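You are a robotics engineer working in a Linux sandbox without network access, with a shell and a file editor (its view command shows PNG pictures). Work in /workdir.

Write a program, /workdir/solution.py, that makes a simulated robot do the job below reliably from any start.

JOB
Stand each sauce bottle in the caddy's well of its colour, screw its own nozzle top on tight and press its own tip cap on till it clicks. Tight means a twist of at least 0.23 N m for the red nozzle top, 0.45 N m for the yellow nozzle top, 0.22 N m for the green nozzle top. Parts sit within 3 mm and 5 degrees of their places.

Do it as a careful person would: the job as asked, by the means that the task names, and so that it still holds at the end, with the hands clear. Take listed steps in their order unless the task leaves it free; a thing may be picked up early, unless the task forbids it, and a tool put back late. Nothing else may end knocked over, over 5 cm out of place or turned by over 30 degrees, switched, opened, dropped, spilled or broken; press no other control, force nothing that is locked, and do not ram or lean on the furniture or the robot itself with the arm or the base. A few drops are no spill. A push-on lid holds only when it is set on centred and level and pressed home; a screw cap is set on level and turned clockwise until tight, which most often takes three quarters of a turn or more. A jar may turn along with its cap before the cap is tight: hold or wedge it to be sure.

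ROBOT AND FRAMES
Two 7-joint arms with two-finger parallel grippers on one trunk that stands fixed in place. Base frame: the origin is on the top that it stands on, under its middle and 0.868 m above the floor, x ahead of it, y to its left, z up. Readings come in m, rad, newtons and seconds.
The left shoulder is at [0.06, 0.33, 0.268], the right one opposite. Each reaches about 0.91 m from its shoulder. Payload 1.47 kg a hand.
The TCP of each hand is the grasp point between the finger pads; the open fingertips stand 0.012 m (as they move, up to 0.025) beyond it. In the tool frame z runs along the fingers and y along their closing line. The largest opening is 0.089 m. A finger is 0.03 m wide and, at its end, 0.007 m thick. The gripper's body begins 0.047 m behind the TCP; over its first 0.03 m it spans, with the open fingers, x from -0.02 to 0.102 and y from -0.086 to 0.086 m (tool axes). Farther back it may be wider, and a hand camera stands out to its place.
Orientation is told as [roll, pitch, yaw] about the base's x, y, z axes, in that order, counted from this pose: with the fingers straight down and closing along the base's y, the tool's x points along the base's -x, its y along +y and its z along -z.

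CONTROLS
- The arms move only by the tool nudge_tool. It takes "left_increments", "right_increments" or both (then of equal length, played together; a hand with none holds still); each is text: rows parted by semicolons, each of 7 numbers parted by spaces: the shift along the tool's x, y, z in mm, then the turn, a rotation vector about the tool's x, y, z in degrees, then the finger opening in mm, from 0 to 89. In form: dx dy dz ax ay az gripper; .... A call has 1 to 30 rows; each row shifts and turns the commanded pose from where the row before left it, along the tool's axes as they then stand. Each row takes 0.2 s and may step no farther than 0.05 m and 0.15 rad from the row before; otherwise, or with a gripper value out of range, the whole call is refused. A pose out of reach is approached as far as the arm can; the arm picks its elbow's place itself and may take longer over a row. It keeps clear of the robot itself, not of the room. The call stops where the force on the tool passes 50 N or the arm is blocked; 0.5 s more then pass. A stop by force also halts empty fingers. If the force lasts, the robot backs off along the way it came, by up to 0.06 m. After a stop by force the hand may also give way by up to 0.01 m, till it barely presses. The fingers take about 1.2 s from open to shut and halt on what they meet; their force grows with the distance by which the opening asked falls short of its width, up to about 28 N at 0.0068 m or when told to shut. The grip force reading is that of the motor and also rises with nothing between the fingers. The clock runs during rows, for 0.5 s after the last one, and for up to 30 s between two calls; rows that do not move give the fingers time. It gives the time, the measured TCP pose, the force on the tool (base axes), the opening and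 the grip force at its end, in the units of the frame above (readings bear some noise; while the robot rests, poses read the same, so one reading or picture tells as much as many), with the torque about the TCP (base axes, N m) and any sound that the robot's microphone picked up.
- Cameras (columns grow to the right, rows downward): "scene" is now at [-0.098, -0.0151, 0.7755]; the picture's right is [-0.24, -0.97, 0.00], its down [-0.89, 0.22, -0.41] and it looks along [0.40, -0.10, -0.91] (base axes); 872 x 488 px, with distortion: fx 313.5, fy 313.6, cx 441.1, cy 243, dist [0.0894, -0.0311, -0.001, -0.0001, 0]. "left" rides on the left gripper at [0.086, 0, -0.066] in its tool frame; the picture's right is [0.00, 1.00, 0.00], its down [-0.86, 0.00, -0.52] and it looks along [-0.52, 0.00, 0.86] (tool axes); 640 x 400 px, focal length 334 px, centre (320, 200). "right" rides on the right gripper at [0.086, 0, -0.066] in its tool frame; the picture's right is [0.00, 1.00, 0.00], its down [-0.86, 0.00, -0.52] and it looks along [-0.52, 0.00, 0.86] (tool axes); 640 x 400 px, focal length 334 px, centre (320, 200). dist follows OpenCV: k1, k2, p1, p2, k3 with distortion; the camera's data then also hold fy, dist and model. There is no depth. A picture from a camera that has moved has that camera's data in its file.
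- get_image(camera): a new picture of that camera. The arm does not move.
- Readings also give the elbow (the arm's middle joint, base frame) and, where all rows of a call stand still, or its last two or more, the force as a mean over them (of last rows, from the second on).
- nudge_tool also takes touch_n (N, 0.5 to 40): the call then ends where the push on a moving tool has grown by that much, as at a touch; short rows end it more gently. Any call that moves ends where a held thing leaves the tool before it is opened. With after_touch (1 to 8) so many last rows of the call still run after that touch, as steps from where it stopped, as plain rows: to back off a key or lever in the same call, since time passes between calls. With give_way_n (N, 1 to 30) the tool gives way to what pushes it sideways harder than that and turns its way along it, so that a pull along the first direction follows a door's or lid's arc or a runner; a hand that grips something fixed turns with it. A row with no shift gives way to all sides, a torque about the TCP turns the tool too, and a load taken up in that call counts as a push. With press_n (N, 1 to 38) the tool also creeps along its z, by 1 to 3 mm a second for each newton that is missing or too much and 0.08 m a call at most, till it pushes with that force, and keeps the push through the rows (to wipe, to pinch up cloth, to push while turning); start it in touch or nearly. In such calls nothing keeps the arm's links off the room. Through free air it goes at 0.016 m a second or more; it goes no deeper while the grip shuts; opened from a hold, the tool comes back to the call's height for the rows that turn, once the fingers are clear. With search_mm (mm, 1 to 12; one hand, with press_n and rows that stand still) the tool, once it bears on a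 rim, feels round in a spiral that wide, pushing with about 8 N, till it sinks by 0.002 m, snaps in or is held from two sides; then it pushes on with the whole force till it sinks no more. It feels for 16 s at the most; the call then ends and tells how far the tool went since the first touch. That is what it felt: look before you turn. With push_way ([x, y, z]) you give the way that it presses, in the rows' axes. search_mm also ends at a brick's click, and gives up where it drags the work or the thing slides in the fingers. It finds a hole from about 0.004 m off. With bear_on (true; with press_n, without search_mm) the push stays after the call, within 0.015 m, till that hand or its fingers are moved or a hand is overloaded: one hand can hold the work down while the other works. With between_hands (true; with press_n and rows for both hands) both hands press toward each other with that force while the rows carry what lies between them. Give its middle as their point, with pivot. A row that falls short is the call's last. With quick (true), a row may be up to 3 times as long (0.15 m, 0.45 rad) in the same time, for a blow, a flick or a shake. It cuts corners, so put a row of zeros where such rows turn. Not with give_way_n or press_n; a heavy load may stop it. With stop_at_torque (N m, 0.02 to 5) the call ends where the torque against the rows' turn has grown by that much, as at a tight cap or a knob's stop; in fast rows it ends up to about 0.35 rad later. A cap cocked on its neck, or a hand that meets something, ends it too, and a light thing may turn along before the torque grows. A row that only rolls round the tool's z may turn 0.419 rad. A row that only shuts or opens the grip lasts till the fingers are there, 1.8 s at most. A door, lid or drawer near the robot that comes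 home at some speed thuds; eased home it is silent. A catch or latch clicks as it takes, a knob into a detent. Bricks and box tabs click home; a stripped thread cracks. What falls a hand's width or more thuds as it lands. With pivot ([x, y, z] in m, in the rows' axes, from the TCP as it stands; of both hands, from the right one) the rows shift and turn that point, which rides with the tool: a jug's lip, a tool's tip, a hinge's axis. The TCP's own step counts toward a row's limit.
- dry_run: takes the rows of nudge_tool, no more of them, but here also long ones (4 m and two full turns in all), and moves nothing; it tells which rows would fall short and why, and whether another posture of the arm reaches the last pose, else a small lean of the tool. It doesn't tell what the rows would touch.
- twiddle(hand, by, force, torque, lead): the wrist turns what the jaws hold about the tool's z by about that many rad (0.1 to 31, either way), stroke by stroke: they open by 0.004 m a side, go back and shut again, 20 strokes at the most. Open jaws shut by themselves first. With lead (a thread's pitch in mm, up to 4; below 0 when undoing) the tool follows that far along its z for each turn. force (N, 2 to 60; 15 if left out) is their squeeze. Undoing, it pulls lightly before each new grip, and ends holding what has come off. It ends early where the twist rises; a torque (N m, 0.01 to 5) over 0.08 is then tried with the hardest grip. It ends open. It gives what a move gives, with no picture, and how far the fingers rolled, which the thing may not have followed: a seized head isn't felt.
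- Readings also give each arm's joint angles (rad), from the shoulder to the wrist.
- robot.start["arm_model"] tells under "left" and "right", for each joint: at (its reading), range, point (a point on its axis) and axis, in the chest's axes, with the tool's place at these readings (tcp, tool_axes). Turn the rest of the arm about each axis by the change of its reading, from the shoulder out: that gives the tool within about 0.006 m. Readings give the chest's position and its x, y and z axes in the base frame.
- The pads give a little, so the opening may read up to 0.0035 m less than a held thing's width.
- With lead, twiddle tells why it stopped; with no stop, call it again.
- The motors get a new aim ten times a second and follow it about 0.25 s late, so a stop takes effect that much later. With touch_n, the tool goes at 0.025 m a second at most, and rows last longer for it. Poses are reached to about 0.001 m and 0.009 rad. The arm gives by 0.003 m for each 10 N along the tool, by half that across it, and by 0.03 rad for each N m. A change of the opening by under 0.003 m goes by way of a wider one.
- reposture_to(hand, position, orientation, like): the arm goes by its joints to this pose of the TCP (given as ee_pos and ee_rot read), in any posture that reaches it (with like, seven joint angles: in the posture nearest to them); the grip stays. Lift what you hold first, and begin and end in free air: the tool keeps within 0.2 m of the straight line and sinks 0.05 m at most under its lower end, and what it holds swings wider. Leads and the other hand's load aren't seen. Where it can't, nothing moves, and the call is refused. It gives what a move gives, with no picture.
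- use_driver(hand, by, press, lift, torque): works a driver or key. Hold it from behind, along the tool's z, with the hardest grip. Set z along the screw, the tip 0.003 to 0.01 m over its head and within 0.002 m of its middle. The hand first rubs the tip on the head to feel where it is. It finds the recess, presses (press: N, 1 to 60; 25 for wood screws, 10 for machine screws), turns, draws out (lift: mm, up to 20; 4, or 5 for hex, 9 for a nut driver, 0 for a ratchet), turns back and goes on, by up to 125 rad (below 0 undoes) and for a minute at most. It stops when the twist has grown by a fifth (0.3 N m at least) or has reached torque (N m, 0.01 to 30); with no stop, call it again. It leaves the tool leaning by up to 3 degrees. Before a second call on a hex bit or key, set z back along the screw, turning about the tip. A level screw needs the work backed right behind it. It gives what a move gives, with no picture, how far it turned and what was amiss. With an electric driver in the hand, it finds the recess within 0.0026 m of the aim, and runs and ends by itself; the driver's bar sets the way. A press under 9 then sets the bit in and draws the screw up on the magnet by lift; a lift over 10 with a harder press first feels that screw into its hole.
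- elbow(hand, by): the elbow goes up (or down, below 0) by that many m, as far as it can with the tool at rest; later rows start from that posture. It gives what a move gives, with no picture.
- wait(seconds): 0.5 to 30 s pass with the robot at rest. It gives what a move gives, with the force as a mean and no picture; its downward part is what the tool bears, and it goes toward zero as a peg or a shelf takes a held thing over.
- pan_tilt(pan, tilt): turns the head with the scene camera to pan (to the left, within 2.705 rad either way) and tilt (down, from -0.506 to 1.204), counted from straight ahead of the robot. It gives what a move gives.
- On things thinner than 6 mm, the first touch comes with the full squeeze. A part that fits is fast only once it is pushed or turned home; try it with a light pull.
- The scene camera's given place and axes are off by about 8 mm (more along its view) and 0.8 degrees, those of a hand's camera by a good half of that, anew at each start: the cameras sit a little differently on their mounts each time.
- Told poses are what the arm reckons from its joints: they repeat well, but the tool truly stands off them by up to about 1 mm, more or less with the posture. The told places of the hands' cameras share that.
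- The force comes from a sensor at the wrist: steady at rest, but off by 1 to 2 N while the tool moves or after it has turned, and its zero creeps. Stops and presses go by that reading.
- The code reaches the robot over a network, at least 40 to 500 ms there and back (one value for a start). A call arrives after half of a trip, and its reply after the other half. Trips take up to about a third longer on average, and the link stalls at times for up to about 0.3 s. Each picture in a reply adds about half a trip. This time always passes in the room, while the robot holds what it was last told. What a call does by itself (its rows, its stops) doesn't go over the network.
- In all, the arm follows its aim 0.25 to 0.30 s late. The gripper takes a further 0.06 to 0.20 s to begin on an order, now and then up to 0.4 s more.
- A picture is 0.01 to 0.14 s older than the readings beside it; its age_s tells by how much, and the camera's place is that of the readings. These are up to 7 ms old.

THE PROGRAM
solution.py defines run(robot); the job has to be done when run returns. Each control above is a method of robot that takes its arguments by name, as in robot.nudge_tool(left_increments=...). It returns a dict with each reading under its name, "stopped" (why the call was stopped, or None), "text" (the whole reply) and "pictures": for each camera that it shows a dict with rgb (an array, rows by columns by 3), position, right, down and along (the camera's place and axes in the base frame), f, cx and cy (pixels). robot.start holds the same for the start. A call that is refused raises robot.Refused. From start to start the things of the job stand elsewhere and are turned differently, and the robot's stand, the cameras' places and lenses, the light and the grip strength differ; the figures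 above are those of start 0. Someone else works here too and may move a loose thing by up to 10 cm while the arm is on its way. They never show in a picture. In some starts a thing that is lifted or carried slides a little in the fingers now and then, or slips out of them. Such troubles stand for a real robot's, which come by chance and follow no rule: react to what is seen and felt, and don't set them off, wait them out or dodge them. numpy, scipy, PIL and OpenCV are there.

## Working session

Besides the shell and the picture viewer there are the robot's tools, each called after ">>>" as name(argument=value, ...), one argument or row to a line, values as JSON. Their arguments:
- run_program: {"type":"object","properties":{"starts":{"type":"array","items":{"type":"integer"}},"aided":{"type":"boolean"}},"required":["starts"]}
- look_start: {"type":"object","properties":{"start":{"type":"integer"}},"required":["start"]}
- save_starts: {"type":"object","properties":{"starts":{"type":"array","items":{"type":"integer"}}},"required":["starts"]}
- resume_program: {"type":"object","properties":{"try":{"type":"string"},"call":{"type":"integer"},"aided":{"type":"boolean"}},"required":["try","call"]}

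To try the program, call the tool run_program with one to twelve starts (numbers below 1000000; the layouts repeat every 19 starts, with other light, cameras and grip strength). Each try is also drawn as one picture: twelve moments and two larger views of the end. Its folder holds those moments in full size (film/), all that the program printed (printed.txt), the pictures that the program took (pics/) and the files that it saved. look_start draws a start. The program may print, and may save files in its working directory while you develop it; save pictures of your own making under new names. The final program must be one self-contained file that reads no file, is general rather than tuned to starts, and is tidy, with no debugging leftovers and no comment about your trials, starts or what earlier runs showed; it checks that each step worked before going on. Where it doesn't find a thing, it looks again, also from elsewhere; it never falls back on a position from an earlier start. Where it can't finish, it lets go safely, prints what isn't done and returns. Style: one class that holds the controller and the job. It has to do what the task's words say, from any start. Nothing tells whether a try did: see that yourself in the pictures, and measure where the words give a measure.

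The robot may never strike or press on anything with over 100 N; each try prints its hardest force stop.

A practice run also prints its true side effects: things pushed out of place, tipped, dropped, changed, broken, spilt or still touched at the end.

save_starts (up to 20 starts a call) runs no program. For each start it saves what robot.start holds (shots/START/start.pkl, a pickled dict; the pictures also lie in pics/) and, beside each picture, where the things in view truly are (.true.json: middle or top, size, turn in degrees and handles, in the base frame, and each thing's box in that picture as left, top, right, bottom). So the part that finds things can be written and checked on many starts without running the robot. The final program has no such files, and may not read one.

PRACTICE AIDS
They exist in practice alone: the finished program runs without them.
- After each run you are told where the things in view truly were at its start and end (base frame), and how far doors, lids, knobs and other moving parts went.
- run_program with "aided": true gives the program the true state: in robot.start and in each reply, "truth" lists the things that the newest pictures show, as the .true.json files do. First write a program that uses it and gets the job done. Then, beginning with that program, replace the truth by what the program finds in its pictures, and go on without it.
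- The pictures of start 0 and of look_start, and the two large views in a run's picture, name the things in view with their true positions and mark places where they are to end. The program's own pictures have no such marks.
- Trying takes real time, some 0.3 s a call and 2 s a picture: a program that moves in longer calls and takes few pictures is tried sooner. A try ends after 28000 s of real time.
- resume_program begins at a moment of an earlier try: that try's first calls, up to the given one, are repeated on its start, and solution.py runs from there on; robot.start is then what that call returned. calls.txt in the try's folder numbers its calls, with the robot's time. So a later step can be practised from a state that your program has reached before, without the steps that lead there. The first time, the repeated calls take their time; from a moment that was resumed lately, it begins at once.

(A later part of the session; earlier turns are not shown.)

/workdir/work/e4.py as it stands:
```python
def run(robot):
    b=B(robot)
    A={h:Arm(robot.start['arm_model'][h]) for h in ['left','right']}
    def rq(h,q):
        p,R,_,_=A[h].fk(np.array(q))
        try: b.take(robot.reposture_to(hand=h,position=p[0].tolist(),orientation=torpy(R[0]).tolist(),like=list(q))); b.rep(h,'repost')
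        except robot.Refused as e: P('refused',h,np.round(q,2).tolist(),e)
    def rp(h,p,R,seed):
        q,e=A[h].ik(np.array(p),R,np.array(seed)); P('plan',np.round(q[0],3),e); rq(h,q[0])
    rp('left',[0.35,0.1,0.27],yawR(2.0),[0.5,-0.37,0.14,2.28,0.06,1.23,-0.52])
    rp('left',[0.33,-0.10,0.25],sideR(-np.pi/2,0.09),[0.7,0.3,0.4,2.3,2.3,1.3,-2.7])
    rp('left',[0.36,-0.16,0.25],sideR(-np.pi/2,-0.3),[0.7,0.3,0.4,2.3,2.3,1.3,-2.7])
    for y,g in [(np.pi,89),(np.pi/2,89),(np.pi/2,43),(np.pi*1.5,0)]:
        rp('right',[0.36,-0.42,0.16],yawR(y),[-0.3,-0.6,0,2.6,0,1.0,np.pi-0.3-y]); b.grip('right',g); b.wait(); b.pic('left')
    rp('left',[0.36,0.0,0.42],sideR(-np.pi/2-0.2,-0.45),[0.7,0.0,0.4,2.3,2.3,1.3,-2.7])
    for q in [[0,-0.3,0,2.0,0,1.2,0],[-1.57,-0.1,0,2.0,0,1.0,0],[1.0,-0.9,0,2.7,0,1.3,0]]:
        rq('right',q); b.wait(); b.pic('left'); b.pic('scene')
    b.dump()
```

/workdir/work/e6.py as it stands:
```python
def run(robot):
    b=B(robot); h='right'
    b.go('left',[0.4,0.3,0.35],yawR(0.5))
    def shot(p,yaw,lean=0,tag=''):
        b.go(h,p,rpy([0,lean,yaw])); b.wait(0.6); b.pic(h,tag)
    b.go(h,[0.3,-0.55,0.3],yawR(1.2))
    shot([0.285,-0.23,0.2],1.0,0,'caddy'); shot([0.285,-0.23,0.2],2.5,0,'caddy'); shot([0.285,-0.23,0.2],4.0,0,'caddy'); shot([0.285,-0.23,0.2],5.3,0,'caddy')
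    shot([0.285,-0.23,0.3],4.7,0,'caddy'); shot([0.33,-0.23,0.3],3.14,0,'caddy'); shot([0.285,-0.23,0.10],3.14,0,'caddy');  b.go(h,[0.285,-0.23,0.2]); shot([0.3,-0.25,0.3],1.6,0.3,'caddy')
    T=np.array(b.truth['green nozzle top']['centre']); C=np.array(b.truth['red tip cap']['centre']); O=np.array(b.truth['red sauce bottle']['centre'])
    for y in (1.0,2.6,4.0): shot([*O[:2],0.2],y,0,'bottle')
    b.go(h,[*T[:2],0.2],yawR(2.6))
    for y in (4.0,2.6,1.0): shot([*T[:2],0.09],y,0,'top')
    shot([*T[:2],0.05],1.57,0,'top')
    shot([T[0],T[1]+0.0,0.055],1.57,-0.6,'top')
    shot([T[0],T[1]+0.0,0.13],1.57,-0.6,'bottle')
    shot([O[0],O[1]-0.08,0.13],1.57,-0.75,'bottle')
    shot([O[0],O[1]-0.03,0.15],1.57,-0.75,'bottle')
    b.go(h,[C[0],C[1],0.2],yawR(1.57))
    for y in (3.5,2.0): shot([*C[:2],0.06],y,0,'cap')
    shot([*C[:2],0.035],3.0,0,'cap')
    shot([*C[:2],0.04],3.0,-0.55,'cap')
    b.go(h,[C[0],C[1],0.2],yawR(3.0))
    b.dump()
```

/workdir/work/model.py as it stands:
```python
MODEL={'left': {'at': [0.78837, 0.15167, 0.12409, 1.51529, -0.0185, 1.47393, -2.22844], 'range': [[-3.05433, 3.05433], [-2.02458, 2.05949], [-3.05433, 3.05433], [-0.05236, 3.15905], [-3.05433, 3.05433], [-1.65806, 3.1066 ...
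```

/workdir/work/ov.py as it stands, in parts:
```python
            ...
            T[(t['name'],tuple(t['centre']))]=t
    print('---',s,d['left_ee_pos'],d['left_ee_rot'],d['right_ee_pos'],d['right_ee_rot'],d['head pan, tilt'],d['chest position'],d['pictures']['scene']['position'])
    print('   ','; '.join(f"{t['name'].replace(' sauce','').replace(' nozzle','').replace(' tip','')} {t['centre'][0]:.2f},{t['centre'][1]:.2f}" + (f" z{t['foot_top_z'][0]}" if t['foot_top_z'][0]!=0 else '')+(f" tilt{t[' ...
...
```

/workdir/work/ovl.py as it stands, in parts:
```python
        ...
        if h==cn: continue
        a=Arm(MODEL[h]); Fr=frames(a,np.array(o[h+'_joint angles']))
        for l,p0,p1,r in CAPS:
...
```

```bash
cd /workdir; mkdir -p src; python3 -c "
import pickle
print({(pickle.load(open(f'shots/{s}/start.pkl','rb'))['pictures']['scene'].get('model'),pickle.load(open(f'shots/{s}/start.pkl','rb'))['pictures']['scene']['rgb'].shape) for s in range(19)})"
cat > src/job.py <<'EOF'
"""Stands each sauce bottle in its well, screws its nozzle top on and presses its tip cap on."""
from types import SimpleNamespace as Record

import cv2
import numpy as np
from scipy.ndimage import distance_transform_edt, map_coordinates
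from scipy.sparse.csgraph import dijkstra
from scipy.spatial.distance import cdist
from scipy.spatial.transform import Rotation

# The job. Lengths are in metres, except in the tables marked mm.
TIGHT = {"red": 0.23, "yellow": 0.45, "green": 0.22}
NAMES = {"bottle": "sauce bottle", "top": "nozzle top", "cap": "tip cap"}
OUTLINES = {  # (radius, height) in mm from the foot up; all parts are turned shapes
    "bottle": [(24.5, 0), (26, 1.5), (26, 115), (17.8, 127), (17.8, 145)],
    "top": [(21.5, 0), (21.5, 17), (20.5, 18), (8.8, 18), (6.3, 34), (3.7, 34), (3.7, 45), (2.4, 50)],
    "cap": [(8.4, 0), (8.4, 20), (7.2, 21)]}
PINCH = {"bottle": 0.100, "top": 0.009, "cap": 0.010}  # where the pads go, above the foot
SEAT = {"bottle": 0.007, "top": 0.137, "cap": 0.171}  # height of each foot once it is home
THREAD_START = 0.145  # height of a top's foot when it sits loose on the neck
THREAD_PITCH = 0.003
CADDY_HEIGHT = 0.052
CADDY_RIM = np.array([0.047, 0.040])  # how far it reaches past its wells, along and across
RING_RADIUS, RING_HALF_WIDTH = 0.0316, 0.003
BOARD_HEIGHT = 0.045  # with the cutlery on it
TRANSIT_HEIGHT = 0.165  # on its way the hand stays above anything that stands on the table

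# Colours: hue range in degrees, least saturation, and the weights that measure their strength.
COLOURS = {"red": (-18, 18, 0.35, (1, -0.5, -0.5)),
           "yellow": (38.5, 62, 0.55, (0.5, 0.5, -1)),
           "green": (90, 165, 0.22, (-0.5, 1, -0.5))}
MAP_CORNER, MAP_CELL, MAP_SIZE = np.array([-0.2, -1.0]), 0.002, (500, 1000)

# The robot, as capsules (ends and radius in mm): its camera pole in the base frame, and the links
# of the right arm from its shoulder with all joints at zero. The left arm is their mirror image.
POLE = [((0, 0, 0), (0, 0, 30), 50), ((0, 0, 100), (-157, 0, 720), 20), ((-90, 0, 85), (50, 0, 85), 30)]
LINKS = [
    [((0, 0, -268), (0, 0, -120), 52)],
    [((0, 0, -110), (0, 0, 0), 48), ((0, -5, 0), (0, 30, 0), 52)],
    [((0, 75, 0), (0, 75, 110), 48), ((0, 70, 115), (0, 0, 125), 48), ((0, 0, 120), (0, 0, 190), 48)],
    [((0, 0, 190), (52, 15, 293), 47), ((52, 15, 293), (52, -60, 293), 48)],
    [((52, -65, 293), (-25, -55, 380), 38), ((-25, -50, 385), (-25, 0, 390), 42)],
    [((-25, 0, 390), (-25, 0, 500), 40), ((-25, 0, 500), (-25, -55, 560), 33),
     ((-25, -60, 560), (-25, -60, 635), 37)],
    [((-25, 0, 635), (-101, 0, 630), 43), ((-101, 0, 620), (-101, 0, 710), 40)]]
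PALM = [((0, -27, -72), (0, 27, -72), 25), ((0, -14, -108), (0, 14, -108), 37),
        ((0, -24, -150), (0, 24, -150), 42), ((-38, 0, -82), (-38, 0, -102), 17),
        ((93, -5, -76), (93, 5, -76), 21), ((72, 0, -93), (50, 0, -110), 14)]
FULL_OPENING = 0.089
HANDS = ("left", "right")
UP = np.array([0.0, 0.0, 1.0])
DOWNWARD = np.diag([-1.0, 1.0, -1.0])


def pose(position, rotation):
    """Homogeneous transform(s) from position(s) and rotation matrix or matrices."""
    out = np.zeros(np.broadcast_shapes(np.shape(position)[:-1], np.shape(rotation)[:-2]) + (4, 4))
    out[..., :3, :3], out[..., :3, 3], out[..., 3, 3] = rotation, position, 1
    return out


def shifted(poses, by):
    return pose(poses[..., :3, 3] + by, poses[..., :3, :3])


def moved(poses, points):
    return points @ np.swapaxes(poses[..., :3, :3], -1, -2) + poses[..., None, :3, 3]


def spin(vector):
    return Rotation.from_rotvec(vector).as_matrix()


def facing(yaw, lean=0.0):
    """Tool orientation(s) with a level closing line; a positive lean raises the hand's camera."""
    return Rotation.from_euler("ZY", np.stack(np.broadcast_arrays(yaw, lean), -1)).as_matrix() @ DOWNWARD


def bearing(vector):
    return np.arctan2(vector[..., 1], vector[..., 0])


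def wrapped(angle):
    return (angle + np.pi) % (2 * np.pi) - np.pi


def length(vectors):
    return np.linalg.norm(vectors, axis=-1)


def balls_of(capsules):
    """Fills capsules (mm) with balls: rows of x, y, z and radius (m)."""
    return np.vstack([np.linspace((*a, r), (*b, r), 2 + int(length(np.subtract(a, b)) / r / 0.9))
                      for a, b, r in capsules]) / 1000


def fingertip(opening):
    """How far the fingertips stand beyond the TCP."""
    return np.interp(opening, [0.017, 0.043, 0.052, 0.07, FULL_OPENING], [0.025, 0.0236, 0.0223, 0.0183, 0.012])


def adjust(residuals, spreads, scales):
    """Robust least squares for small corrections. Spreads say how large each may be expected to be;
    one round is run for each of the scales, beyond which a residual counts as an outlier."""
    spreads = np.asarray(spreads, float)
    x = np.zeros(len(spreads))
    for scale in scales:
        values = residuals(x)
        slopes = np.stack([residuals(x + step) - values for step in np.diag(spreads * 0.02)], 1) / 0.02
        weighted = slopes.T / (1 + (values / scale) ** 2) ** 2 / 4
        x -= spreads * np.linalg.solve(weighted @ slopes + np.eye(len(x)), weighted @ values + x / spreads)
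    return x


class SauceBottleJob:
    """Controller and job. A step that goes wrong raises RuntimeError and is then tried anew."""

    def __init__(self, robot):
        self.robot = robot
        self.now = robot.start
        self.random = np.random.default_rng(0)
        self.arms = {hand: self.model_arm(hand) for hand in HANDS}
        self.shapes = {kind: self.model_shape(kind) for kind in OUTLINES}
        self.opening = dict.fromkeys(HANDS, FULL_OPENING)
        self.load = dict.fromkeys(HANDS)
        self.mounts = {}  # corrections of the hand cameras' told places
        self.parts = {(kind, colour): Record(kind=kind, colour=colour, foot=None, axis=UP, error=1.0, loose=True)
                      for colour in COLOURS for kind in OUTLINES}
        self.wells = {}
        self.board = np.zeros(MAP_SIZE, bool)
        self.board_distance = np.ones(MAP_SIZE)
        self.main, self.helper = "right", "left"

    # ---------------------------------------------------------------- readings and kinematics

    def tool(self, hand):
        return pose(self.now[hand + "_ee_pos"],
                    Rotation.from_euler("xyz", self.now[hand + "_ee_rot"]).as_matrix() @ DOWNWARD)

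    def joints(self, hand):
        return np.array(self.now[hand + "_joint angles"], float)

    def model_arm(self, hand):
        model = self.now["arm_model"][hand]
        chest = pose(self.now["chest position"], np.transpose(self.now["chest axes"]))
        points = moved(chest, np.array(model["point"]))
        axes = np.array(model["axis"]) @ chest[:3, :3].T
        axes /= length(axes)[:, None]
        twists = np.zeros((7, 4, 4))
        twists[:, :3, :3] = np.cross(np.eye(3), axes[:, None])
        twists[:, :3, 3] = np.cross(points, axes)
        limits = np.array(model["range"], float)
        limits[5] = np.clip(limits[5], -1.5, 2.2)  # farther, the hand folds onto the forearm
        arm = Record(at=np.array(model["at"]), points=points, axes=axes, twists=twists, limits=limits,
                     shoulder=points[0], side=np.sign(points[0, 1]),
                     tool=chest @ pose(model["tcp"], np.transpose(model["tool_axes"])))
        arm.balls = [balls_of(link) * (1, -arm.side, 1, 1) for link in LINKS]
        for balls, frame in zip(arm.balls, self.frames(arm, np.zeros((1, 7)))[0]):
            balls[:, :3] = moved(np.linalg.inv(frame), balls[:, :3] + arm.shoulder)
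        return arm

    @staticmethod
    def frames(arm, q):
        """For each posture, how the base and the seven links have moved from the model's posture."""
        angles = (q - arm.at)[..., None, None]
        turns = np.eye(4) + np.sin(angles) * arm.twists + (1 - np.cos(angles)) * (arm.twists @ arm.twists)
        frames = [np.tile(np.eye(4), (len(q), 1, 1))]
        for joint in range(7):
            frames.append(frames[-1] @ turns[:, joint])
        return np.stack(frames, 1)

    def tool_at(self, hand, q):
        arm = self.arms[hand]
        return self.frames(arm, np.atleast_2d(q))[:, 7] @ arm.tool

    def solve(self, hand, goals, q, rounds, ease=0):
        """Inverse kinematics from the postures q on; the first `ease` rounds also shun joint limits."""
        arm = self.arms[hand]
        low, high = arm.limits.T
        for count in range(rounds):
            frames = self.frames(arm, q)
            tools = frames[:, 7] @ arm.tool
            axes = (frames[:, :7, :3, :3] @ arm.axes[..., None])[..., 0]
            points = moved(frames[:, :7], arm.points[:, None])[:, :, 0]
            turn = Rotation.from_matrix(goals[:, :3, :3] @ tools[:, :3, :3].transpose(0, 2, 1)).as_rotvec()
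            error = np.hstack([goals[:, :3, 3] - tools[:, :3, 3], 0.3 * turn])
            slopes = np.dstack([np.cross(axes, tools[:, None, :3, 3] - points), 0.3 * axes])
            push = (np.clip(q, low + 0.4, high - 0.4) - q) * (count < ease) * (0, 1, 0, 2, 0, 1, 0)
            rest = error - (push[:, None] @ slopes)[:, 0]
            gram = slopes.transpose(0, 2, 1) @ slopes + 1e-4 * np.eye(6)
            step = push + (slopes @ np.linalg.solve(gram, rest[..., None]))[..., 0]
            q = q + step / np.maximum(1, np.abs(step).max(1) / 0.4)[:, None]
            q[:, 1::2] = np.clip(q[:, 1::2], low[1::2], high[1::2])
        return q, length(error) < 0.001

    # ---------------------------------------------------------------- clearance

    def hand_balls(self, opening, load=None):
        """The gripper, and what it carries, in the tool frame."""
        half, tip = 500 * opening, 1000 * fingertip(opening)
        capsules = list(PALM)
        for side in (-1, 1):
            for out, back, reach, radius in ((4, 6, 10, 5.5), (5, 17, 10, 6), (6, 29, 9, 7), (9, 44, 7, 9),
                                             (18, 60, 4, 12), (30, 75, 4, 13)):
                capsules.append(((-reach, side * (half + out), tip - back),
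                                 (reach, side * (half + out), tip - back), radius))
        if load:
            shape = self.shapes[load.part.kind]
            ends = [1000 * (load.foot + h * load.axis) for h in (shape.radius, shape.height - shape.radius)]
            capsules.append((*ends, 1000 * shape.radius))
        return balls_of(capsules)

    def body(self, hand, q, gripper):
        """Centres (for each posture), radii and link numbers of the balls that stand for an arm."""
        arm = self.arms[hand]
        frames = self.frames(arm, q)
        frames[:, 7] = frames[:, 7] @ arm.tool
        groups = arm.balls + [gripper]
        centres = np.hstack([moved(frames[:, link], balls[:, :3]) for link, balls in enumerate(groups)])
        return centres, np.vstack(groups)[:, 3], np.repeat(np.arange(8), [len(balls) for balls in groups])

    def clearance(self, hand, q, gripper, floor=0.0, skip=(), other=None):
        """The least gap between the arm and anything else for each posture; negative if there is none.
        `other` is a posture to assume for the other arm."""
        if len(q) > 200:
            return np.hstack([self.clearance(hand, some, gripper, floor, skip, other)
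                              for some in np.array_split(q, 1 + len(q) // 200)])
        centres, radii, links = self.body(hand, q, gripper)
        mate = HANDS[hand == "left"]
        mate_q = self.joints(mate) if other is None else other
        mate_centres, mate_radii, _ = self.body(mate, mate_q[None], self.hand_balls(self.opening[mate]))
        fixed = np.vstack([np.c_[mate_centres[0], mate_radii], balls_of(POLE)])
        root = links <= 2
        root_centres, root_radii = centres[:, root], radii[root]
        centres, radii, links = centres[:, links >= 2], radii[links >= 2], links[links >= 2]
        radii = radii + np.where(links == 7, 0, 0.008)

        gaps = (cdist(centres.reshape(-1, 3), fixed[:, :3]) - fixed[:, 3]).min(1).reshape(len(q), -1) - 0.004
        far = centres[:, links >= 5]
        squares = (far ** 2).sum(2)[..., None] + (root_centres ** 2).sum(2)[:, None]
        own = np.sqrt(np.maximum(squares - 2 * far @ root_centres.transpose(0, 2, 1), 0)) - root_radii
        gaps[:, links >= 5] = np.minimum(gaps[:, links >= 5], own.min(2))
        for part in self.parts.values():
            if part.foot is not None and not any(part is skipped for skipped in skip):
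                shape = self.shapes[part.kind]
                offsets = centres - part.foot - part.axis * shape.height / 2
                along = offsets @ part.axis
                across = length(offsets - along[..., None] * part.axis)
                beyond = np.maximum([across - shape.radius, np.abs(along) - shape.height / 2], 0)
                gaps = np.minimum(gaps, np.hypot(*beyond) - min(part.error, 0.01))
        for distance, height in ((self.caddy_distance(centres), CADDY_HEIGHT),
                                 (self.on_map(self.board_distance, centres), BOARD_HEIGHT)):
            gaps = np.minimum(gaps, np.hypot(distance, np.maximum(centres[..., 2] - height, 0)))
        gaps = (gaps - radii).min(1)

        lowest = np.where(links == 7, floor, max(floor - 0.02, 0.02)) + radii
        astray = (centres[..., 2] < lowest) | (np.abs(centres[..., 0] - 0.13) > 0.52)
        return np.where(astray.any(1), -1, gaps)

    def caddy_distance(self, points):
        if len(self.wells) < len(COLOURS):
            return np.ones(points.shape[:-1])
        wells = np.array(list(self.wells.values()))
        sides = np.linalg.svd(wells - wells.mean(0))[2]
        reach = np.abs((wells - wells.mean(0)) @ sides.T).max(0) + CADDY_RIM
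        return length(np.maximum(np.abs((points[..., :2] - wells.mean(0)) @ sides.T) - reach, 0))

    @staticmethod
    def on_map(grid, points):
        cells = np.clip((points[..., :2] - MAP_CORNER) / MAP_CELL + 0.5, 0, np.subtract(MAP_SIZE, 1)).astype(int)
        return grid[cells[..., 0], cells[..., 1]]

    # ---------------------------------------------------------------- planning

    def hovering(self, goals, gripper, level):
        """The goals raised until the hand and its load are above the given level."""
        lowest = (moved(goals, gripper[:, :3])[..., 2] - gripper[:, 3]).min(-1)
        return shifted(goals, np.maximum(level - lowest, 0)[..., None] * UP)

    def descents(self, hand, goals, opening, level=TRANSIT_HEIGHT + 0.02, skip=(), other=None, swing=0.0):
        """Ways to go straight down to any of the goals from above the level, the best first.
        With `swing`, the hand must be free to turn that far clockwise at the goal."""
        arm, here = self.arms[hand], self.joints(hand)
        low, high = arm.limits.T
        seeds = 6
        goals = np.repeat(goals, seeds, 0)
        q = np.tile([0, -0.2, 0, 2.1, 0, 1.2, 0], (len(goals), 1)).astype(float)
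        q[:, 0] = bearing(goals[:, :3, 3] - arm.shoulder) * arm.axes[0, 2]
        noise = self.random.normal(size=q.shape) * (0.8, 0.4, 0.8, 0.3, 1.3, 0.6, 1.5)
        noise[0::seeds] = 0
        q += noise
        q[1::seeds] = here
        q, reached = self.solve(hand, goals, q, 40, ease=30)
        q[:, 0::2] = wrapped(q[:, 0::2])
        goals, path = goals[reached], q[reached][:, None]
        if not len(goals):
            return []

        gripper, loaded = self.hand_balls(opening), self.hand_balls(opening, self.load[hand])
        hovers = self.hovering(goals, loaded, level)
        valid = np.ones(len(goals), bool)
        for share in (0.15, 0.3, 0.5, 0.75, 1):
            q, reached = self.solve(hand, goals + share * (hovers - goals), path[:, -1], 6)
            valid &= reached
            path = np.hstack([path, q[:, None]])
        swings = [path[:, :1] + np.eye(7)[6] * turn * -arm.side for turn in np.linspace(swing, 0, 5, False) if swing]
        path = np.hstack(swings + [path])
        slack = np.minimum(path - low, high - path).min(1)
        valid &= slack.min(1) > 0.04
        goals, hovers, path, slack = goals[valid], hovers[valid], path[valid], slack[valid]
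        if not len(goals):
            return []

        gaps = self.clearance(hand, path.reshape(-1, 7), gripper, 0, skip, other).reshape(len(path), -1).min(1)
        gaps = np.minimum(gaps, self.clearance(hand, path[:, -1], loaded, TRANSIT_HEIGHT, (), other))
        costs = (0.25 * length((path[:, -1] - here) * (1, 1, 1, 1, 1, 1, 0.6))
                 + 0.03 / np.clip(gaps + 0.004, 0.004, 0.04)
                 + 4 * (np.maximum(0.35 - slack, 0) * (1, 1, 1, 2, 1, 1, 1)).sum(1)
                 + 0.15 * (path[:, -1, [2, 4]] ** 2).sum(1)
                 + 0.4 * np.abs(path[:, -1] - path[:, -6])[:, 0::2].sum(1))
        return [Record(goal=goals[i], hover=hovers[i], q=path[i, -1], low_q=path[i, -6], gap=gaps[i], cost=costs[i])
                for i in np.argsort(costs) if gaps[i] > 0.001]

    def route(self, hand, goal):
        """Postures that lead to the goal posture along straight lines in joint space, or None."""
        start, load = self.joints(hand), self.load[hand]
        gripper = self.hand_balls(self.opening[hand], load)
        ends = np.array([start, goal])
        needed = min(0.02, 0.7 * self.clearance(hand, ends, gripper).min() - 0.002)

        def allowed(q):
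            free = self.clearance(hand, q, gripper, TRANSIT_HEIGHT) > needed
            if load:
                heights = self.tool_at(hand, np.vstack([ends, q]))[:, 2, :3] @ load.axis
                free &= np.arccos(heights[2:].clip(-1, 1)) < np.arccos(heights[:2].min().clip(-1, 1)) + 0.6
            return free

        def open_between(a, b):
            return allowed(np.linspace(a, b, 3 + int(np.abs(b - a) @ (25, 25, 20, 20, 12, 12, 6)))).all()

        if open_between(start, goal):
            return [goal]
        nodes = np.linspace(start, goal, 500)
        nodes += self.random.normal(size=nodes.shape) * self.random.uniform(0.05, 0.6, (len(nodes), 1))
        nodes = np.clip(nodes, *(self.arms[hand].limits + (0.1, -0.1)).T)
        nodes = np.vstack([ends, self.random.permutation(nodes[allowed(nodes)])[:150]])
        weights = cdist(nodes, nodes) + 0.3
        weights[0, 1] = weights[1, 0] = np.inf
        passed = set()
        for _ in range(400):
            following = dijkstra(weights, indices=1, return_predecessors=True)[1]
            if following[0] < 0:
                break
            path = [0]
            while path[-1] != 1:
                path.append(following[path[-1]])
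            for a, b in zip(path, path[1:]):
                if (a, b) not in passed and not open_between(nodes[a], nodes[b]):
                    weights[a, b] = weights[b, a] = np.inf
                    break
                passed.add((a, b))
            else:
                return list(nodes[path[1:]])
        return None
EOF
cat > work/mock.py <<'EOF'
import sys,pickle,time,numpy as np
sys.path.insert(0,'src')
import job as J
from job import *
if not hasattr(SauceBottleJob,'model_shape'):
    SauceBottleJob.model_shape=lambda s,k: Record(radius=max(r for r,h in OUTLINES[k])/1000,height=OUTLINES[k][-1][1]/1000)
LAY=pickle.load(open('work/lay.pkl','rb'))
def setq(j,h,q):
    j.now[h+'_joint angles']=list(q); T=j.tool_at(h,np.array(q))[0]
    j.now[h+'_ee_pos']=T[:3,3]; j.now[h+'_ee_rot']=Rotation.from_matrix(T[:3,:3]@DOWNWARD).as_euler('xyz')
def make(s):
    st=pickle.load(open(f'shots/{s}/start.pkl','rb')); j=SauceBottleJob(Record(start=st)); T=LAY[s]
    for (k,c),p in j.parts.items():
        t=T.get(f'{c} {NAMES[k]}')
        if t: p.foot=np.r_[t['centre'][:2],0.]; p.error=0.001
    b=np.array(T['large wooden board']['centre'][:2]); cd=np.array(T['bottle caddy']['centre'][:2]) if 'bottle caddy' in T else b-[0.319,0.067]
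    j.wells={c:cd+[0,d] for c,d in zip(COLOURS,(0.088,0,-0.088))}
    g=np.indices(MAP_SIZE).transpose(1,2,0)*MAP_CELL+MAP_CORNER
    j.board=(np.abs(g-b)<[0.2245,0.287]).all(-1); j.board_distance=distance_transform_edt(~j.board)*MAP_CELL
    return j
EOF
cat > work/t3.py <<'EOF'
import sys; sys.path.insert(0,'work')
from mock import *
np.set_printoptions(precision=2,suppress=True,linewidth=200)
Y=np.linspace(-np.pi,np.pi,24,False)
for s in range(19):
    j=make(s)
    if s==0: print(j.tool('left')-j.tool_at('left',j.joints('left')), j.arms['left'].axes[0])
    park={'left':[-1.2,-0.26,0,2.1,0,1.3,0],'right':[-1.5,-0.26,0,2.1,0,1.3,0]}
    for h in HANDS: setq(j,h,park[h])
    out=[];t0=time.time()
    for c in ('green','yellow','red'):
      for k in OUTLINES:
        p=j.parts[k,c]
        if p.foot is None: continue
        z={'bottle':0.108,'top':0.0266,'cap':0.028}[k]; w=2*j.shapes[k].radius+0.02
        G=pose(p.foot+[0,0,z],facing(Y))
        d=j.descents('right',G,w,skip=[p])
        r=length(p.foot[:2]-[0.06,-0.33])
        if not d:
            dl=j.descents('left',G,w,skip=[p])
            Gt=pose(p.foot+[0,0,z],facing(np.tile(Y,2),np.repeat([0.4,-0.4],24)))
            dt=j.descents('right',Gt,w,skip=[p])
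            out.append(f'  {c} {k} {p.foot[:2]} r={r:.3f} NONE left={len(dl) and round(dl[0].gap,3)} tilt={len(dt) and round(dt[0].gap,3)}')
        elif d[0].gap<0.01 or r<0.2: out.append(f'  {c} {k} r={r:.3f} gap={d[0].gap:.3f} cost={d[0].cost:.1f} n={len(d)} q={d[0].q} low={d[0].low_q}')
        p.foot=np.r_[j.wells[c],SEAT[k]]
    print(s,round(time.time()-t0,1)); print('\n'.join(out))
EOF
python3 work/t3.py
```

```text
{('radial', (488, 872, 3))}
[[[ 0. -0. -0.  0.]
  [-0. -0. -0.  0.]
  [ 0. -0.  0. -0.]
  [ 0.  0.  0.  0.]]] [ 0.  0. -1.]
0 4.0
  yellow top [ 0.11 -0.46] r=0.134 NONE left=0 tilt=0.041
  yellow cap [0.21 0.28] r=0.626 NONE left=0.038 tilt=0.013
  red bottle r=0.159 gap=0.027 cost=3.6 n=19 q=[ 0.75 -0.74 -0.59  2.64  2.72 -1.18 -0.59] low=[ 0.78 -0.56 -0.76  2.81  2.62 -0.83 -0.57]
1 3.0
  green top r=0.122 gap=0.008 cost=8.3 n=1 q=[-0.96 -0.72  0.23  2.71 -2.98 -1.15 -2.95] low=[-1.   -0.19  0.38  2.95 -2.95 -0.37 -2.9 ]
  yellow bottle r=0.147 gap=0.031 cost=4.2 n=2 q=[ 2.03 -0.83 -0.59  2.69  2.69 -1.23 -0.07] low=[ 2.05 -0.66 -0.76  2.86  2.56 -0.88 -0.03]
  yellow top [ 0.08 -0.49] r=0.166 NONE left=0 tilt=0.052
2 3.1
  yellow top r=0.140 gap=0.004 cost=8.0 n=1 q=[-1.07 -0.65  0.28  2.66 -2.95 -1.12 -1.97] low=[-1.11 -0.13  0.47  2.89 -2.98 -0.37 -1.84]
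  yellow cap [ 0.18 -0.27] r=0.136 NONE left=0 tilt=0.012
3 2.7
  yellow top r=0.167 gap=0.005 cost=7.4 n=1 q=[ 0.59 -0.66 -0.56  2.61  2.78 -1.14  0.29] low=[ 0.81 -0.07 -1.07  2.8   2.97 -0.39 -0.1 ]
  red bottle r=0.175 gap=0.031 cost=4.3 n=34 q=[ 0.33 -0.52  0.37  2.57 -2.94 -1.07  2.65] low=[ 0.32 -0.32  0.45  2.72 -2.93 -0.73  2.68]
  red cap r=0.162 gap=0.024 cost=7.5 n=1 q=[ 0.71 -1.03 -0.73  2.68  2.52 -1.4  -3.01] low=[ 0.89 -0.71 -1.31  2.98  2.   -0.76 -2.74]
4 3.6
  green top [ 0.18 -0.34] r=0.125 NONE left=0 tilt=0.006
  yellow top r=0.184 gap=0.037 cost=5.5 n=2 q=[ 0.81 -1.05 -0.83  2.64  2.44 -1.42 -0.6 ] low=[ 1.   -0.84 -1.43  2.92  1.9  -0.89 -0.33]
5 4.0
  yellow cap [ 0.2  -0.26] r=0.156 NONE left=0 tilt=0.003
  red bottle r=0.164 gap=0.025 cost=4.0 n=20 q=[ 1.96 -0.65 -0.53  2.62  2.8  -1.13 -1.46] low=[ 1.99 -0.46 -0.66  2.78  2.74 -0.78 -1.47]
  red cap [ 0.17 -0.31] r=0.108 NONE left=0 tilt=0.003
6 3.2
  red bottle [ 0.14 -0.24] r=0.115 NONE left=0 tilt=0.037
  red cap r=0.188 gap=0.067 cost=3.7 n=12 q=[ 0.21 -0.7  -0.73  2.55  2.66 -1.19 -0.45] low=[ 0.74 -0.3  -1.46  2.79  2.47 -0.48 -0.36]
7 2.8
  red cap [ 0.18 -0.42] r=0.146 NONE left=0 tilt=0.014
8 4.1
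  green bottle r=0.171 gap=0.039 cost=3.4 n=33 q=[ 1.76 -0.69 -0.62  2.61  2.73 -1.16  1.43] low=[ 1.8  -0.5  -0.79  2.77  2.65 -0.81  1.44]
  green top [ 0.18 -0.33] r=0.122 NONE left=0 tilt=0
  green cap [ 0.19 -0.44] r=0.171 NONE left=0 tilt=0.027
  red top [0.09 0.06] r=0.395 NONE left=0 tilt=0.026
9 3.6
  green cap [ 0.18 -0.37] r=0.123 NONE left=0 tilt=0.013
  yellow top r=0.124 gap=0.016 cost=6.2 n=1 q=[ 1.69 -0.82 -0.42  2.72  2.82 -1.21 -2.16] low=[ 1.8  -0.26 -0.72  2.97  2.69 -0.4  -2.16]
10 4.1
  green cap [ 0.21 -0.34] r=0.151 NONE left=0 tilt=0.001
  red bottle r=0.165 gap=0.033 cost=4.7 n=18 q=[ 1.84 -1.61 -0.63  2.86 -0.66  1.84 -0.95] low=[ 1.63 -1.71 -0.98  3.09 -0.99  1.74 -1.03]
11 3.5
  red bottle r=0.166 gap=0.023 cost=4.6 n=24 q=[ 0.34 -0.54  0.32  2.59 -2.96 -1.08  1.31] low=[ 0.33 -0.35  0.39  2.75 -2.94 -0.73  1.34]
12 3.6
  green bottle [ 0.15 -0.27] r=0.110 NONE left=0 tilt=0.039
  green top r=0.195 gap=0.036 cost=4.4 n=24 q=[ 0.23 -1.39 -0.65  2.82 -0.64  1.65  0.82] low=[ 0.15 -1.17 -1.4   3.1  -1.38  1.18  0.88]
  green cap r=0.188 gap=0.069 cost=3.7 n=12 q=[-0.25 -0.66 -0.69  2.55  2.7  -1.17 -1.43] low=[ 0.36 -0.25 -1.49  2.77  2.56 -0.46 -1.38]
  yellow top [ 0.17 -0.34] r=0.108 NONE left=0 tilt=0.007
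13 2.2
  green top [ 0.11 -0.43] r=0.115 NONE left=0 tilt=0.036
  red bottle r=0.111 gap=0.003 cost=9.0 n=1 q=[ 0.95 -0.92 -0.44  2.77  2.78 -1.27 -2.62] low=[ 0.95 -0.77 -0.58  2.97  2.64 -0.92 -2.57]
14 3.4
  green top [ 0.12 -0.48] r=0.159 NONE left=0 tilt=0.03
  red bottle r=0.178 gap=0.037 cost=3.5 n=37 q=[ 0.76 -0.79 -0.73  2.61  2.61 -1.23  1.7 ] low=[ 0.81 -0.63 -0.94  2.77  2.48 -0.89  1.74]
  red cap r=0.123 gap=0.003 cost=9.7 n=1 q=[ 1.77 -0.93 -0.5   2.73  2.73 -1.29 -0.27] low=[ 1.89 -0.39 -0.88  3.02  2.45 -0.48 -0.14]
15 3.5
  red bottle r=0.132 gap=0.022 cost=5.1 n=2 q=[ 2.51 -0.79 -0.46  2.71  2.79 -1.2  -2.67] low=[ 2.52 -0.62 -0.59  2.89  2.69 -0.84 -2.64]
  red cap [ 0.12 -0.24] r=0.109 NONE left=0 tilt=0.024
16 3.3
  green bottle [ 0.17 -0.31] r=0.109 NONE left=0 tilt=0.037
  green top [ 0.09 -0.43] r=0.109 NONE left=0 tilt=0.017
  red top r=0.406 gap=0.010 cost=2.9 n=29 q=[ 1.42 -0.18  0.08  2.31  0.02  1.02  0.96] low=[ 1.43  0.19  0.07  2.49 -0.03  0.46  1.  ]
17 3.4
  green top [ 0.21 -0.43] r=0.186 NONE left=0 tilt=0.02
  red bottle r=0.154 gap=0.018 cost=4.6 n=3 q=[ 1.73 -0.64 -0.42  2.64  2.86 -1.12 -1.12] low=[ 1.74 -0.45 -0.53  2.8   2.82 -0.77 -1.12]
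18 3.6
  yellow top [ 0.17 -0.41] r=0.135 NONE left=0 tilt=0.008
```

```bash
cd /workdir; wc -l src/job.py
cat > work/t3.py <<'EOF'
import sys; sys.path.insert(0,'work')
from mock import *
np.set_printoptions(precision=2,suppress=True,linewidth=200)
Y=np.linspace(-np.pi,np.pi,24,False)
def grasps(j,p,leans):
    yaw,lean=[a.ravel() for a in np.meshgrid(Y,leans)]
    R=facing(yaw,lean); tip=fingertip(2*j.shapes[p.kind].radius)
    pos=p.foot+PINCH[p.kind]*p.axis-R[:,:,2]*(tip-0.014)
    low=pos[:,2]+R[:,2,2]*tip-0.015*np.abs(R[:,2,0])
    return pose(pos+np.maximum(0.003-low,0)[:,None]*UP,R)
def lean(T): return np.arctan2(T[2,0],-T[2,2])
for s in range(19):
    j=make(s)
    park={'left':[-1.2,-0.26,0,2.1,0,1.3,0],'right':[-1.5,-0.26,0,2.1,0,1.3,0]}
    for h in HANDS: setq(j,h,park[h])
    out=[];t0=time.time()
    for c in ('green','yellow','red'):
      for k in OUTLINES:
        p=j.parts[k,c]
        if p.foot is None: continue
        w=2*j.shapes[k].radius+0.02
        d=j.descents('right',grasps(j,p,[0]),w,skip=[p])
        r=length(p.foot[:2]-[0.06,-0.33])
        if not d or d[0].cost>3.3:
            f=lambda d:f'c={d[0].cost:.1f} g={d[0].gap:.3f} lean={lean(d[0].goal):.2f} n={len(d)}' if d else 'NONE'
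            G=grasps(j,p,[0,-0.6,-0.4,-0.2,0.2,0.4,0.6,0.8])
            dt=j.descents('right',G,w,skip=[p]); dl=j.descents('left',G,w,skip=[p])
            out.append(f'  {c} {k} r={r:.3f} | vert {f(d)} | tilt {f(dt)} {dt[0].low_q if dt else ""}| left {f(dl)}')
    print(s,round(time.time()-t0,1)); print('\n'.join(out))
EOF
python3 work/t3.py
```

```text
364 src/job.py
0 15.4
  yellow top r=0.134 | vert NONE | tilt c=1.6 g=0.059 lean=-0.60 n=183 [-1.35 -0.13  0.1   2.88  0.05  0.99  0.01]| left NONE
  yellow cap r=0.626 | vert NONE | tilt c=1.7 g=0.035 lean=-0.60 n=56 [0.78 1.1  0.62 1.16 0.   1.23 1.16]| left c=1.2 g=0.046 lean=-0.60 n=186
  red bottle r=0.159 | vert c=3.4 g=0.041 lean=0.00 n=20 | tilt c=1.1 g=0.041 lean=-0.60 n=409 [-0.8  -0.36  0.3   2.78  0.24  1.32  0.1 ]| left c=2.5 g=0.014 lean=-0.60 n=33
1 11.4
  green top r=0.122 | vert c=8.3 g=0.008 lean=0.00 n=1 | tilt c=3.6 g=0.010 lean=-0.60 n=76 [-1.15 -0.21  0.41  2.95  0.28  0.99  0.04]| left NONE
  yellow bottle r=0.147 | vert c=4.4 g=0.022 lean=0.00 n=1 | tilt c=1.8 g=0.037 lean=0.80 n=241 [ 1.22 -0.36 -0.84  2.78  0.1   1.33 -2.68]| left c=2.1 g=0.023 lean=-0.40 n=98
  yellow top r=0.166 | vert c=4.0 g=0.041 lean=0.00 n=1 | tilt c=0.9 g=0.069 lean=-0.60 n=288 [-1.51 -0.03 -0.01  2.77  0.04  1.    0.03]| left NONE
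2 8.0
  yellow top r=0.140 | vert c=8.0 g=0.004 lean=0.00 n=1 | tilt c=3.8 g=0.021 lean=0.80 n=68 [-0.28 -1.48 -1.86  2.92 -1.03  1.45 -1.66]| left NONE
  yellow cap r=0.136 | vert c=5.6 g=0.018 lean=0.00 n=2 | tilt c=4.0 g=0.009 lean=0.60 n=112 [ 1.54 -1.13 -1.6   2.82 -0.89  1.42 -2.11]| left c=3.7 g=0.009 lean=-0.60 n=14
3 15.8
  yellow top r=0.167 | vert c=7.4 g=0.005 lean=0.00 n=1 | tilt c=2.6 g=0.009 lean=-0.60 n=188 [-0.37 -0.03 -0.04  2.78  0.08  1.    0.05]| left c=2.6 g=0.014 lean=0.60 n=11
  yellow cap r=0.247 | vert c=5.7 g=0.005 lean=0.00 n=33 | tilt c=5.7 g=0.005 lean=0.00 n=82 [ 0.7  -0.37  0.92  3.    0.69  0.47  0.17]| left c=2.1 g=0.019 lean=-0.40 n=119
  red bottle r=0.175 | vert c=3.4 g=0.038 lean=0.00 n=40 | tilt c=2.1 g=0.027 lean=0.80 n=307 [ 1.27 -0.41 -0.99  2.78  0.15  1.25 -2.54]| left c=2.0 g=0.020 lean=-0.20 n=235
  red cap r=0.162 | vert c=4.4 g=0.022 lean=0.00 n=2 | tilt c=2.2 g=0.017 lean=-0.60 n=226 [-1.32 -0.11  0.22  2.86  0.34  0.97  0.19]| left c=4.8 g=0.004 lean=0.60 n=8
4 12.5
  green top r=0.125 | vert NONE | tilt c=4.5 g=0.009 lean=-0.60 n=42 [-0.93 -0.29  0.46  3.01  0.5   1.    0.12]| left NONE
  yellow top r=0.184 | vert c=6.3 g=0.005 lean=0.00 n=2 | tilt c=1.7 g=0.029 lean=-0.60 n=279 [-1.34 -0.1   0.19  2.86  0.48  0.93  0.28]| left NONE
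  yellow cap r=0.311 | vert NONE | tilt c=2.0 g=0.019 lean=-0.40 n=170 [ 1.25  0.17  0.02  2.46 -0.15  0.9  -0.18]| left c=2.3 g=0.015 lean=-0.40 n=172
5 11.9
  yellow cap r=0.156 | vert NONE | tilt c=4.2 g=0.013 lean=0.40 n=51 [ 1.4  -0.95 -1.43  2.93 -0.9   1.19 -2.17]| left c=6.2 g=0.002 lean=-0.20 n=4
  red bottle r=0.164 | vert c=4.0 g=0.032 lean=0.00 n=23 | tilt c=1.4 g=0.041 lean=-0.60 n=454 [ 0.66 -0.35  0.18  2.77  0.23  1.3   0.16]| left c=1.5 g=0.041 lean=-0.20 n=381
  red cap r=0.108 | vert NONE | tilt c=4.2 g=0.013 lean=-0.60 n=54 [-0.59 -0.32  0.3   3.05  0.41  1.    0.12]| left NONE
6 12.0
  yellow cap r=0.558 | vert NONE | tilt c=2.3 g=0.015 lean=-0.40 n=136 [0.91 0.73 0.04 1.57 0.33 1.11 0.75]| left c=2.0 g=0.015 lean=-0.40 n=224
  red bottle r=0.115 | vert NONE | tilt c=2.0 g=0.041 lean=-0.60 n=173 [ 0.62 -0.51  0.2   2.89  0.09  1.36 -0.07]| left c=2.1 g=0.020 lean=-0.60 n=54
  red cap r=0.188 | vert c=4.7 g=0.037 lean=0.00 n=10 | tilt c=1.0 g=0.038 lean=-0.60 n=381 [-1.37 -0.01  0.18  2.75  0.25  0.99  0.17]| left NONE
7 4.6
  red cap r=0.146 | vert c=7.3 g=0.022 lean=0.00 n=1 | tilt c=2.9 g=0.038 lean=0.80 n=172 [-0.26 -1.52 -1.85  2.87 -1.02  1.48 -1.65]| left NONE
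8 20.1
  green bottle r=0.171 | vert c=3.4 g=0.039 lean=0.00 n=33 | tilt c=1.3 g=0.041 lean=-0.60 n=453 [ 0.27 -0.3   0.38  2.72  0.16  1.31 -0.01]| left c=1.5 g=0.041 lean=-0.40 n=285
  green top r=0.122 | vert c=9.0 g=0.003 lean=0.00 n=1 | tilt c=5.3 g=0.008 lean=0.60 n=16 [ 0.52 -0.22 -0.71  2.93 -0.08  0.98 -2.94]| left NONE
  green cap r=0.171 | vert NONE | tilt c=1.6 g=0.028 lean=-0.60 n=177 [-1.33 -0.1   0.3   2.85  0.39  0.96  0.21]| left c=3.3 g=0.009 lean=0.60 n=6
  yellow cap r=0.243 | vert c=4.0 g=0.018 lean=0.00 n=60 | tilt c=1.9 g=0.025 lean=-0.40 n=271 [ 1.09 -0.06  0.09  2.76 -0.33  0.79 -0.38]| left c=1.8 g=0.026 lean=-0.20 n=255
  red top r=0.395 | vert NONE | tilt c=1.8 g=0.023 lean=-0.40 n=123 [1.22 0.38 0.22 2.16 0.08 0.99 0.33]| left c=3.8 g=0.015 lean=-0.20 n=100
9 17.2
  green bottle r=0.203 | vert c=3.7 g=0.037 lean=0.00 n=97 | tilt c=1.4 g=0.041 lean=-0.60 n=483 [ 0.58 -0.32  0.09  2.76  0.4   1.23  0.41]| left c=1.4 g=0.041 lean=-0.20 n=505
  green cap r=0.123 | vert c=7.8 g=0.006 lean=0.00 n=1 | tilt c=2.9 g=0.025 lean=0.80 n=70 [ 0.52 -0.68 -1.68  2.86 -0.43  1.11 -2.35]| left NONE
  yellow bottle r=0.210 | vert c=3.7 g=0.039 lean=0.00 n=97 | tilt c=2.3 g=0.026 lean=0.40 n=436 [ 1.15 -0.4   0.47  2.75  0.08  1.15  2.82]| left c=1.5 g=0.036 lean=0.00 n=422
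  yellow top r=0.124 | vert c=9.8 g=0.002 lean=0.00 n=1 | tilt c=5.2 g=0.018 lean=0.60 n=11 [ 0.99 -0.66 -1.2   3.12 -0.38  0.91 -2.24]| left NONE
10 12.4
  green cap r=0.151 | vert c=10.0 g=0.005 lean=0.00 n=1 | tilt c=6.2 g=0.012 lean=-0.20 n=14 [ 0.94 -1.65 -1.5   3.05 -1.36  1.79  0.87]| left NONE
  red bottle r=0.165 | vert c=4.5 g=0.039 lean=0.00 n=21 | tilt c=1.3 g=0.041 lean=-0.60 n=451 [ 0.4  -0.31  0.27  2.73  0.15  1.31  0.03]| left c=1.4 g=0.041 lean=-0.60 n=271
11 9.9
  red bottle r=0.166 | vert c=4.2 g=0.033 lean=0.00 n=27 | tilt c=1.9 g=0.019 lean=-0.60 n=264 [ 0.04 -0.43  0.44  2.81  0.41  1.33  0.17]| left c=2.0 g=0.019 lean=-0.60 n=136
12 12.3
  green bottle r=0.110 | vert NONE | tilt c=2.0 g=0.040 lean=-0.60 n=152 [ 0.09 -0.59  0.52  2.9   0.24  1.4  -0.19]| left c=5.0 g=0.003 lean=-0.60 n=19
  green top r=0.195 | vert c=3.7 g=0.039 lean=0.00 n=15 | tilt c=1.1 g=0.038 lean=-0.60 n=257 [-1.26 -0.03  0.25  2.77  0.38  0.96  0.24]| left c=5.6 g=0.002 lean=0.60 n=4
  green cap r=0.188 | vert c=4.7 g=0.037 lean=0.00 n=8 | tilt c=0.9 g=0.059 lean=-0.60 n=388 [-1.34  0.02  0.01  2.7  -0.01  1.02 -0.01]| left NONE
  yellow top r=0.108 | vert NONE | tilt c=3.8 g=0.011 lean=-0.60 n=26 [-0.29 -0.23 -0.02  2.99  0.14  0.98  0.1 ]| left NONE
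13 14.6
  green bottle r=0.202 | vert c=3.7 g=0.041 lean=0.00 n=97 | tilt c=1.4 g=0.041 lean=-0.60 n=613 [ 0.7  -0.24  0.24  2.67  0.29  1.28  0.23]| left c=1.4 g=0.039 lean=0.20 n=648
  green top r=0.115 | vert NONE | tilt c=2.1 g=0.043 lean=-0.60 n=113 [-1.08 -0.19  0.01  2.95 -0.01  0.99 -0.01]| left NONE
  green cap r=0.201 | vert c=4.2 g=0.041 lean=0.00 n=26 | tilt c=1.1 g=0.060 lean=-0.60 n=436 [-0.54  0.05  0.06  2.67 -0.15  1.02 -0.1 ]| left c=2.0 g=0.026 lean=0.80 n=15
  red bottle r=0.111 | vert NONE | tilt c=1.9 g=0.041 lean=-0.60 n=166 [-0.49 -0.55  0.35  2.9   0.19  1.38 -0.08]| left NONE
14 11.3
  green top r=0.159 | vert NONE | tilt c=1.3 g=0.022 lean=-0.60 n=199 [-1.14 -0.05  0.03  2.8  -0.05  1.   -0.03]| left NONE
  red bottle r=0.178 | vert c=3.6 g=0.041 lean=0.00 n=38 | tilt c=1.0 g=0.041 lean=-0.60 n=511 [-1.02 -0.3   0.3   2.73  0.26  1.3   0.14]| left c=4.0 g=0.006 lean=0.80 n=5
  red cap r=0.123 | vert c=6.9 g=0.011 lean=0.00 n=3 | tilt c=3.1 g=0.024 lean=-0.60 n=69 [ 0.88 -0.21  0.1   2.96 -0.2   0.97 -0.17]| left c=2.5 g=0.017 lean=-0.60 n=16
15 21.1
  yellow cap r=0.279 | vert c=3.7 g=0.011 lean=0.00 n=26 | tilt c=3.7 g=0.011 lean=0.00 n=92 [ 1.01 -0.16  0.19  2.93  0.08  0.37  1.12]| left c=2.7 g=0.011 lean=0.00 n=87
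  red bottle r=0.132 | vert c=5.0 g=0.024 lean=0.00 n=2 | tilt c=1.8 g=0.034 lean=-0.60 n=254 [ 1.26 -0.45  0.21  2.84  0.16  1.34  0.03]| left c=1.6 g=0.040 lean=-0.40 n=246
  red top r=0.213 | vert c=4.9 g=0.020 lean=0.00 n=15 | tilt c=1.9 g=0.021 lean=-0.40 n=156 [ 1.28 -0.09  0.05  2.79  0.02  0.84  0.01]| left c=1.9 g=0.021 lean=0.20 n=190
  red cap r=0.109 | vert NONE | tilt c=5.1 g=0.009 lean=0.60 n=12 [ 1.77 -0.52 -1.22  2.98 -0.41  1.05 -2.58]| left NONE
16 9.5
  green bottle r=0.109 | vert NONE | tilt c=2.0 g=0.038 lean=-0.60 n=148 [-0.15 -0.55  0.25  2.91  0.15  1.38 -0.05]| left NONE
  green top r=0.109 | vert NONE | tilt c=2.9 g=0.018 lean=-0.60 n=71 [-1.49 -0.22  0.06  2.97  0.1   0.99  0.05]| left NONE
  yellow top r=0.214 | vert c=3.8 g=0.045 lean=0.00 n=43 | tilt c=0.9 g=0.064 lean=-0.60 n=463 [-1.37  0.09  0.15  2.61  0.05  1.04  0.06]| left NONE
17 15.4
  green top r=0.186 | vert c=5.0 g=0.030 lean=0.00 n=1 | tilt c=2.0 g=0.022 lean=-0.40 n=312 [-0.57 -0.17  0.01  2.88 -0.02  0.83 -0.02]| left c=3.3 g=0.009 lean=0.60 n=8
  green cap r=0.214 | vert c=3.9 g=0.030 lean=0.00 n=53 | tilt c=1.3 g=0.025 lean=-0.60 n=505 [-1.4   0.02  0.11  2.7   0.36  0.98  0.26]| left NONE
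  red bottle r=0.154 | vert c=3.9 g=0.030 lean=0.00 n=4 | tilt c=1.3 g=0.041 lean=-0.60 n=377 [ 0.39 -0.4   0.41  2.79  0.27  1.34  0.05]| left c=1.5 g=0.034 lean=-0.40 n=280
18 6.5
  yellow top r=0.135 | vert NONE | tilt c=3.3 g=0.018 lean=0.80 n=113 [ 0.03 -1.1  -1.77  2.87 -0.76  1.24 -1.96]| left NONE
```

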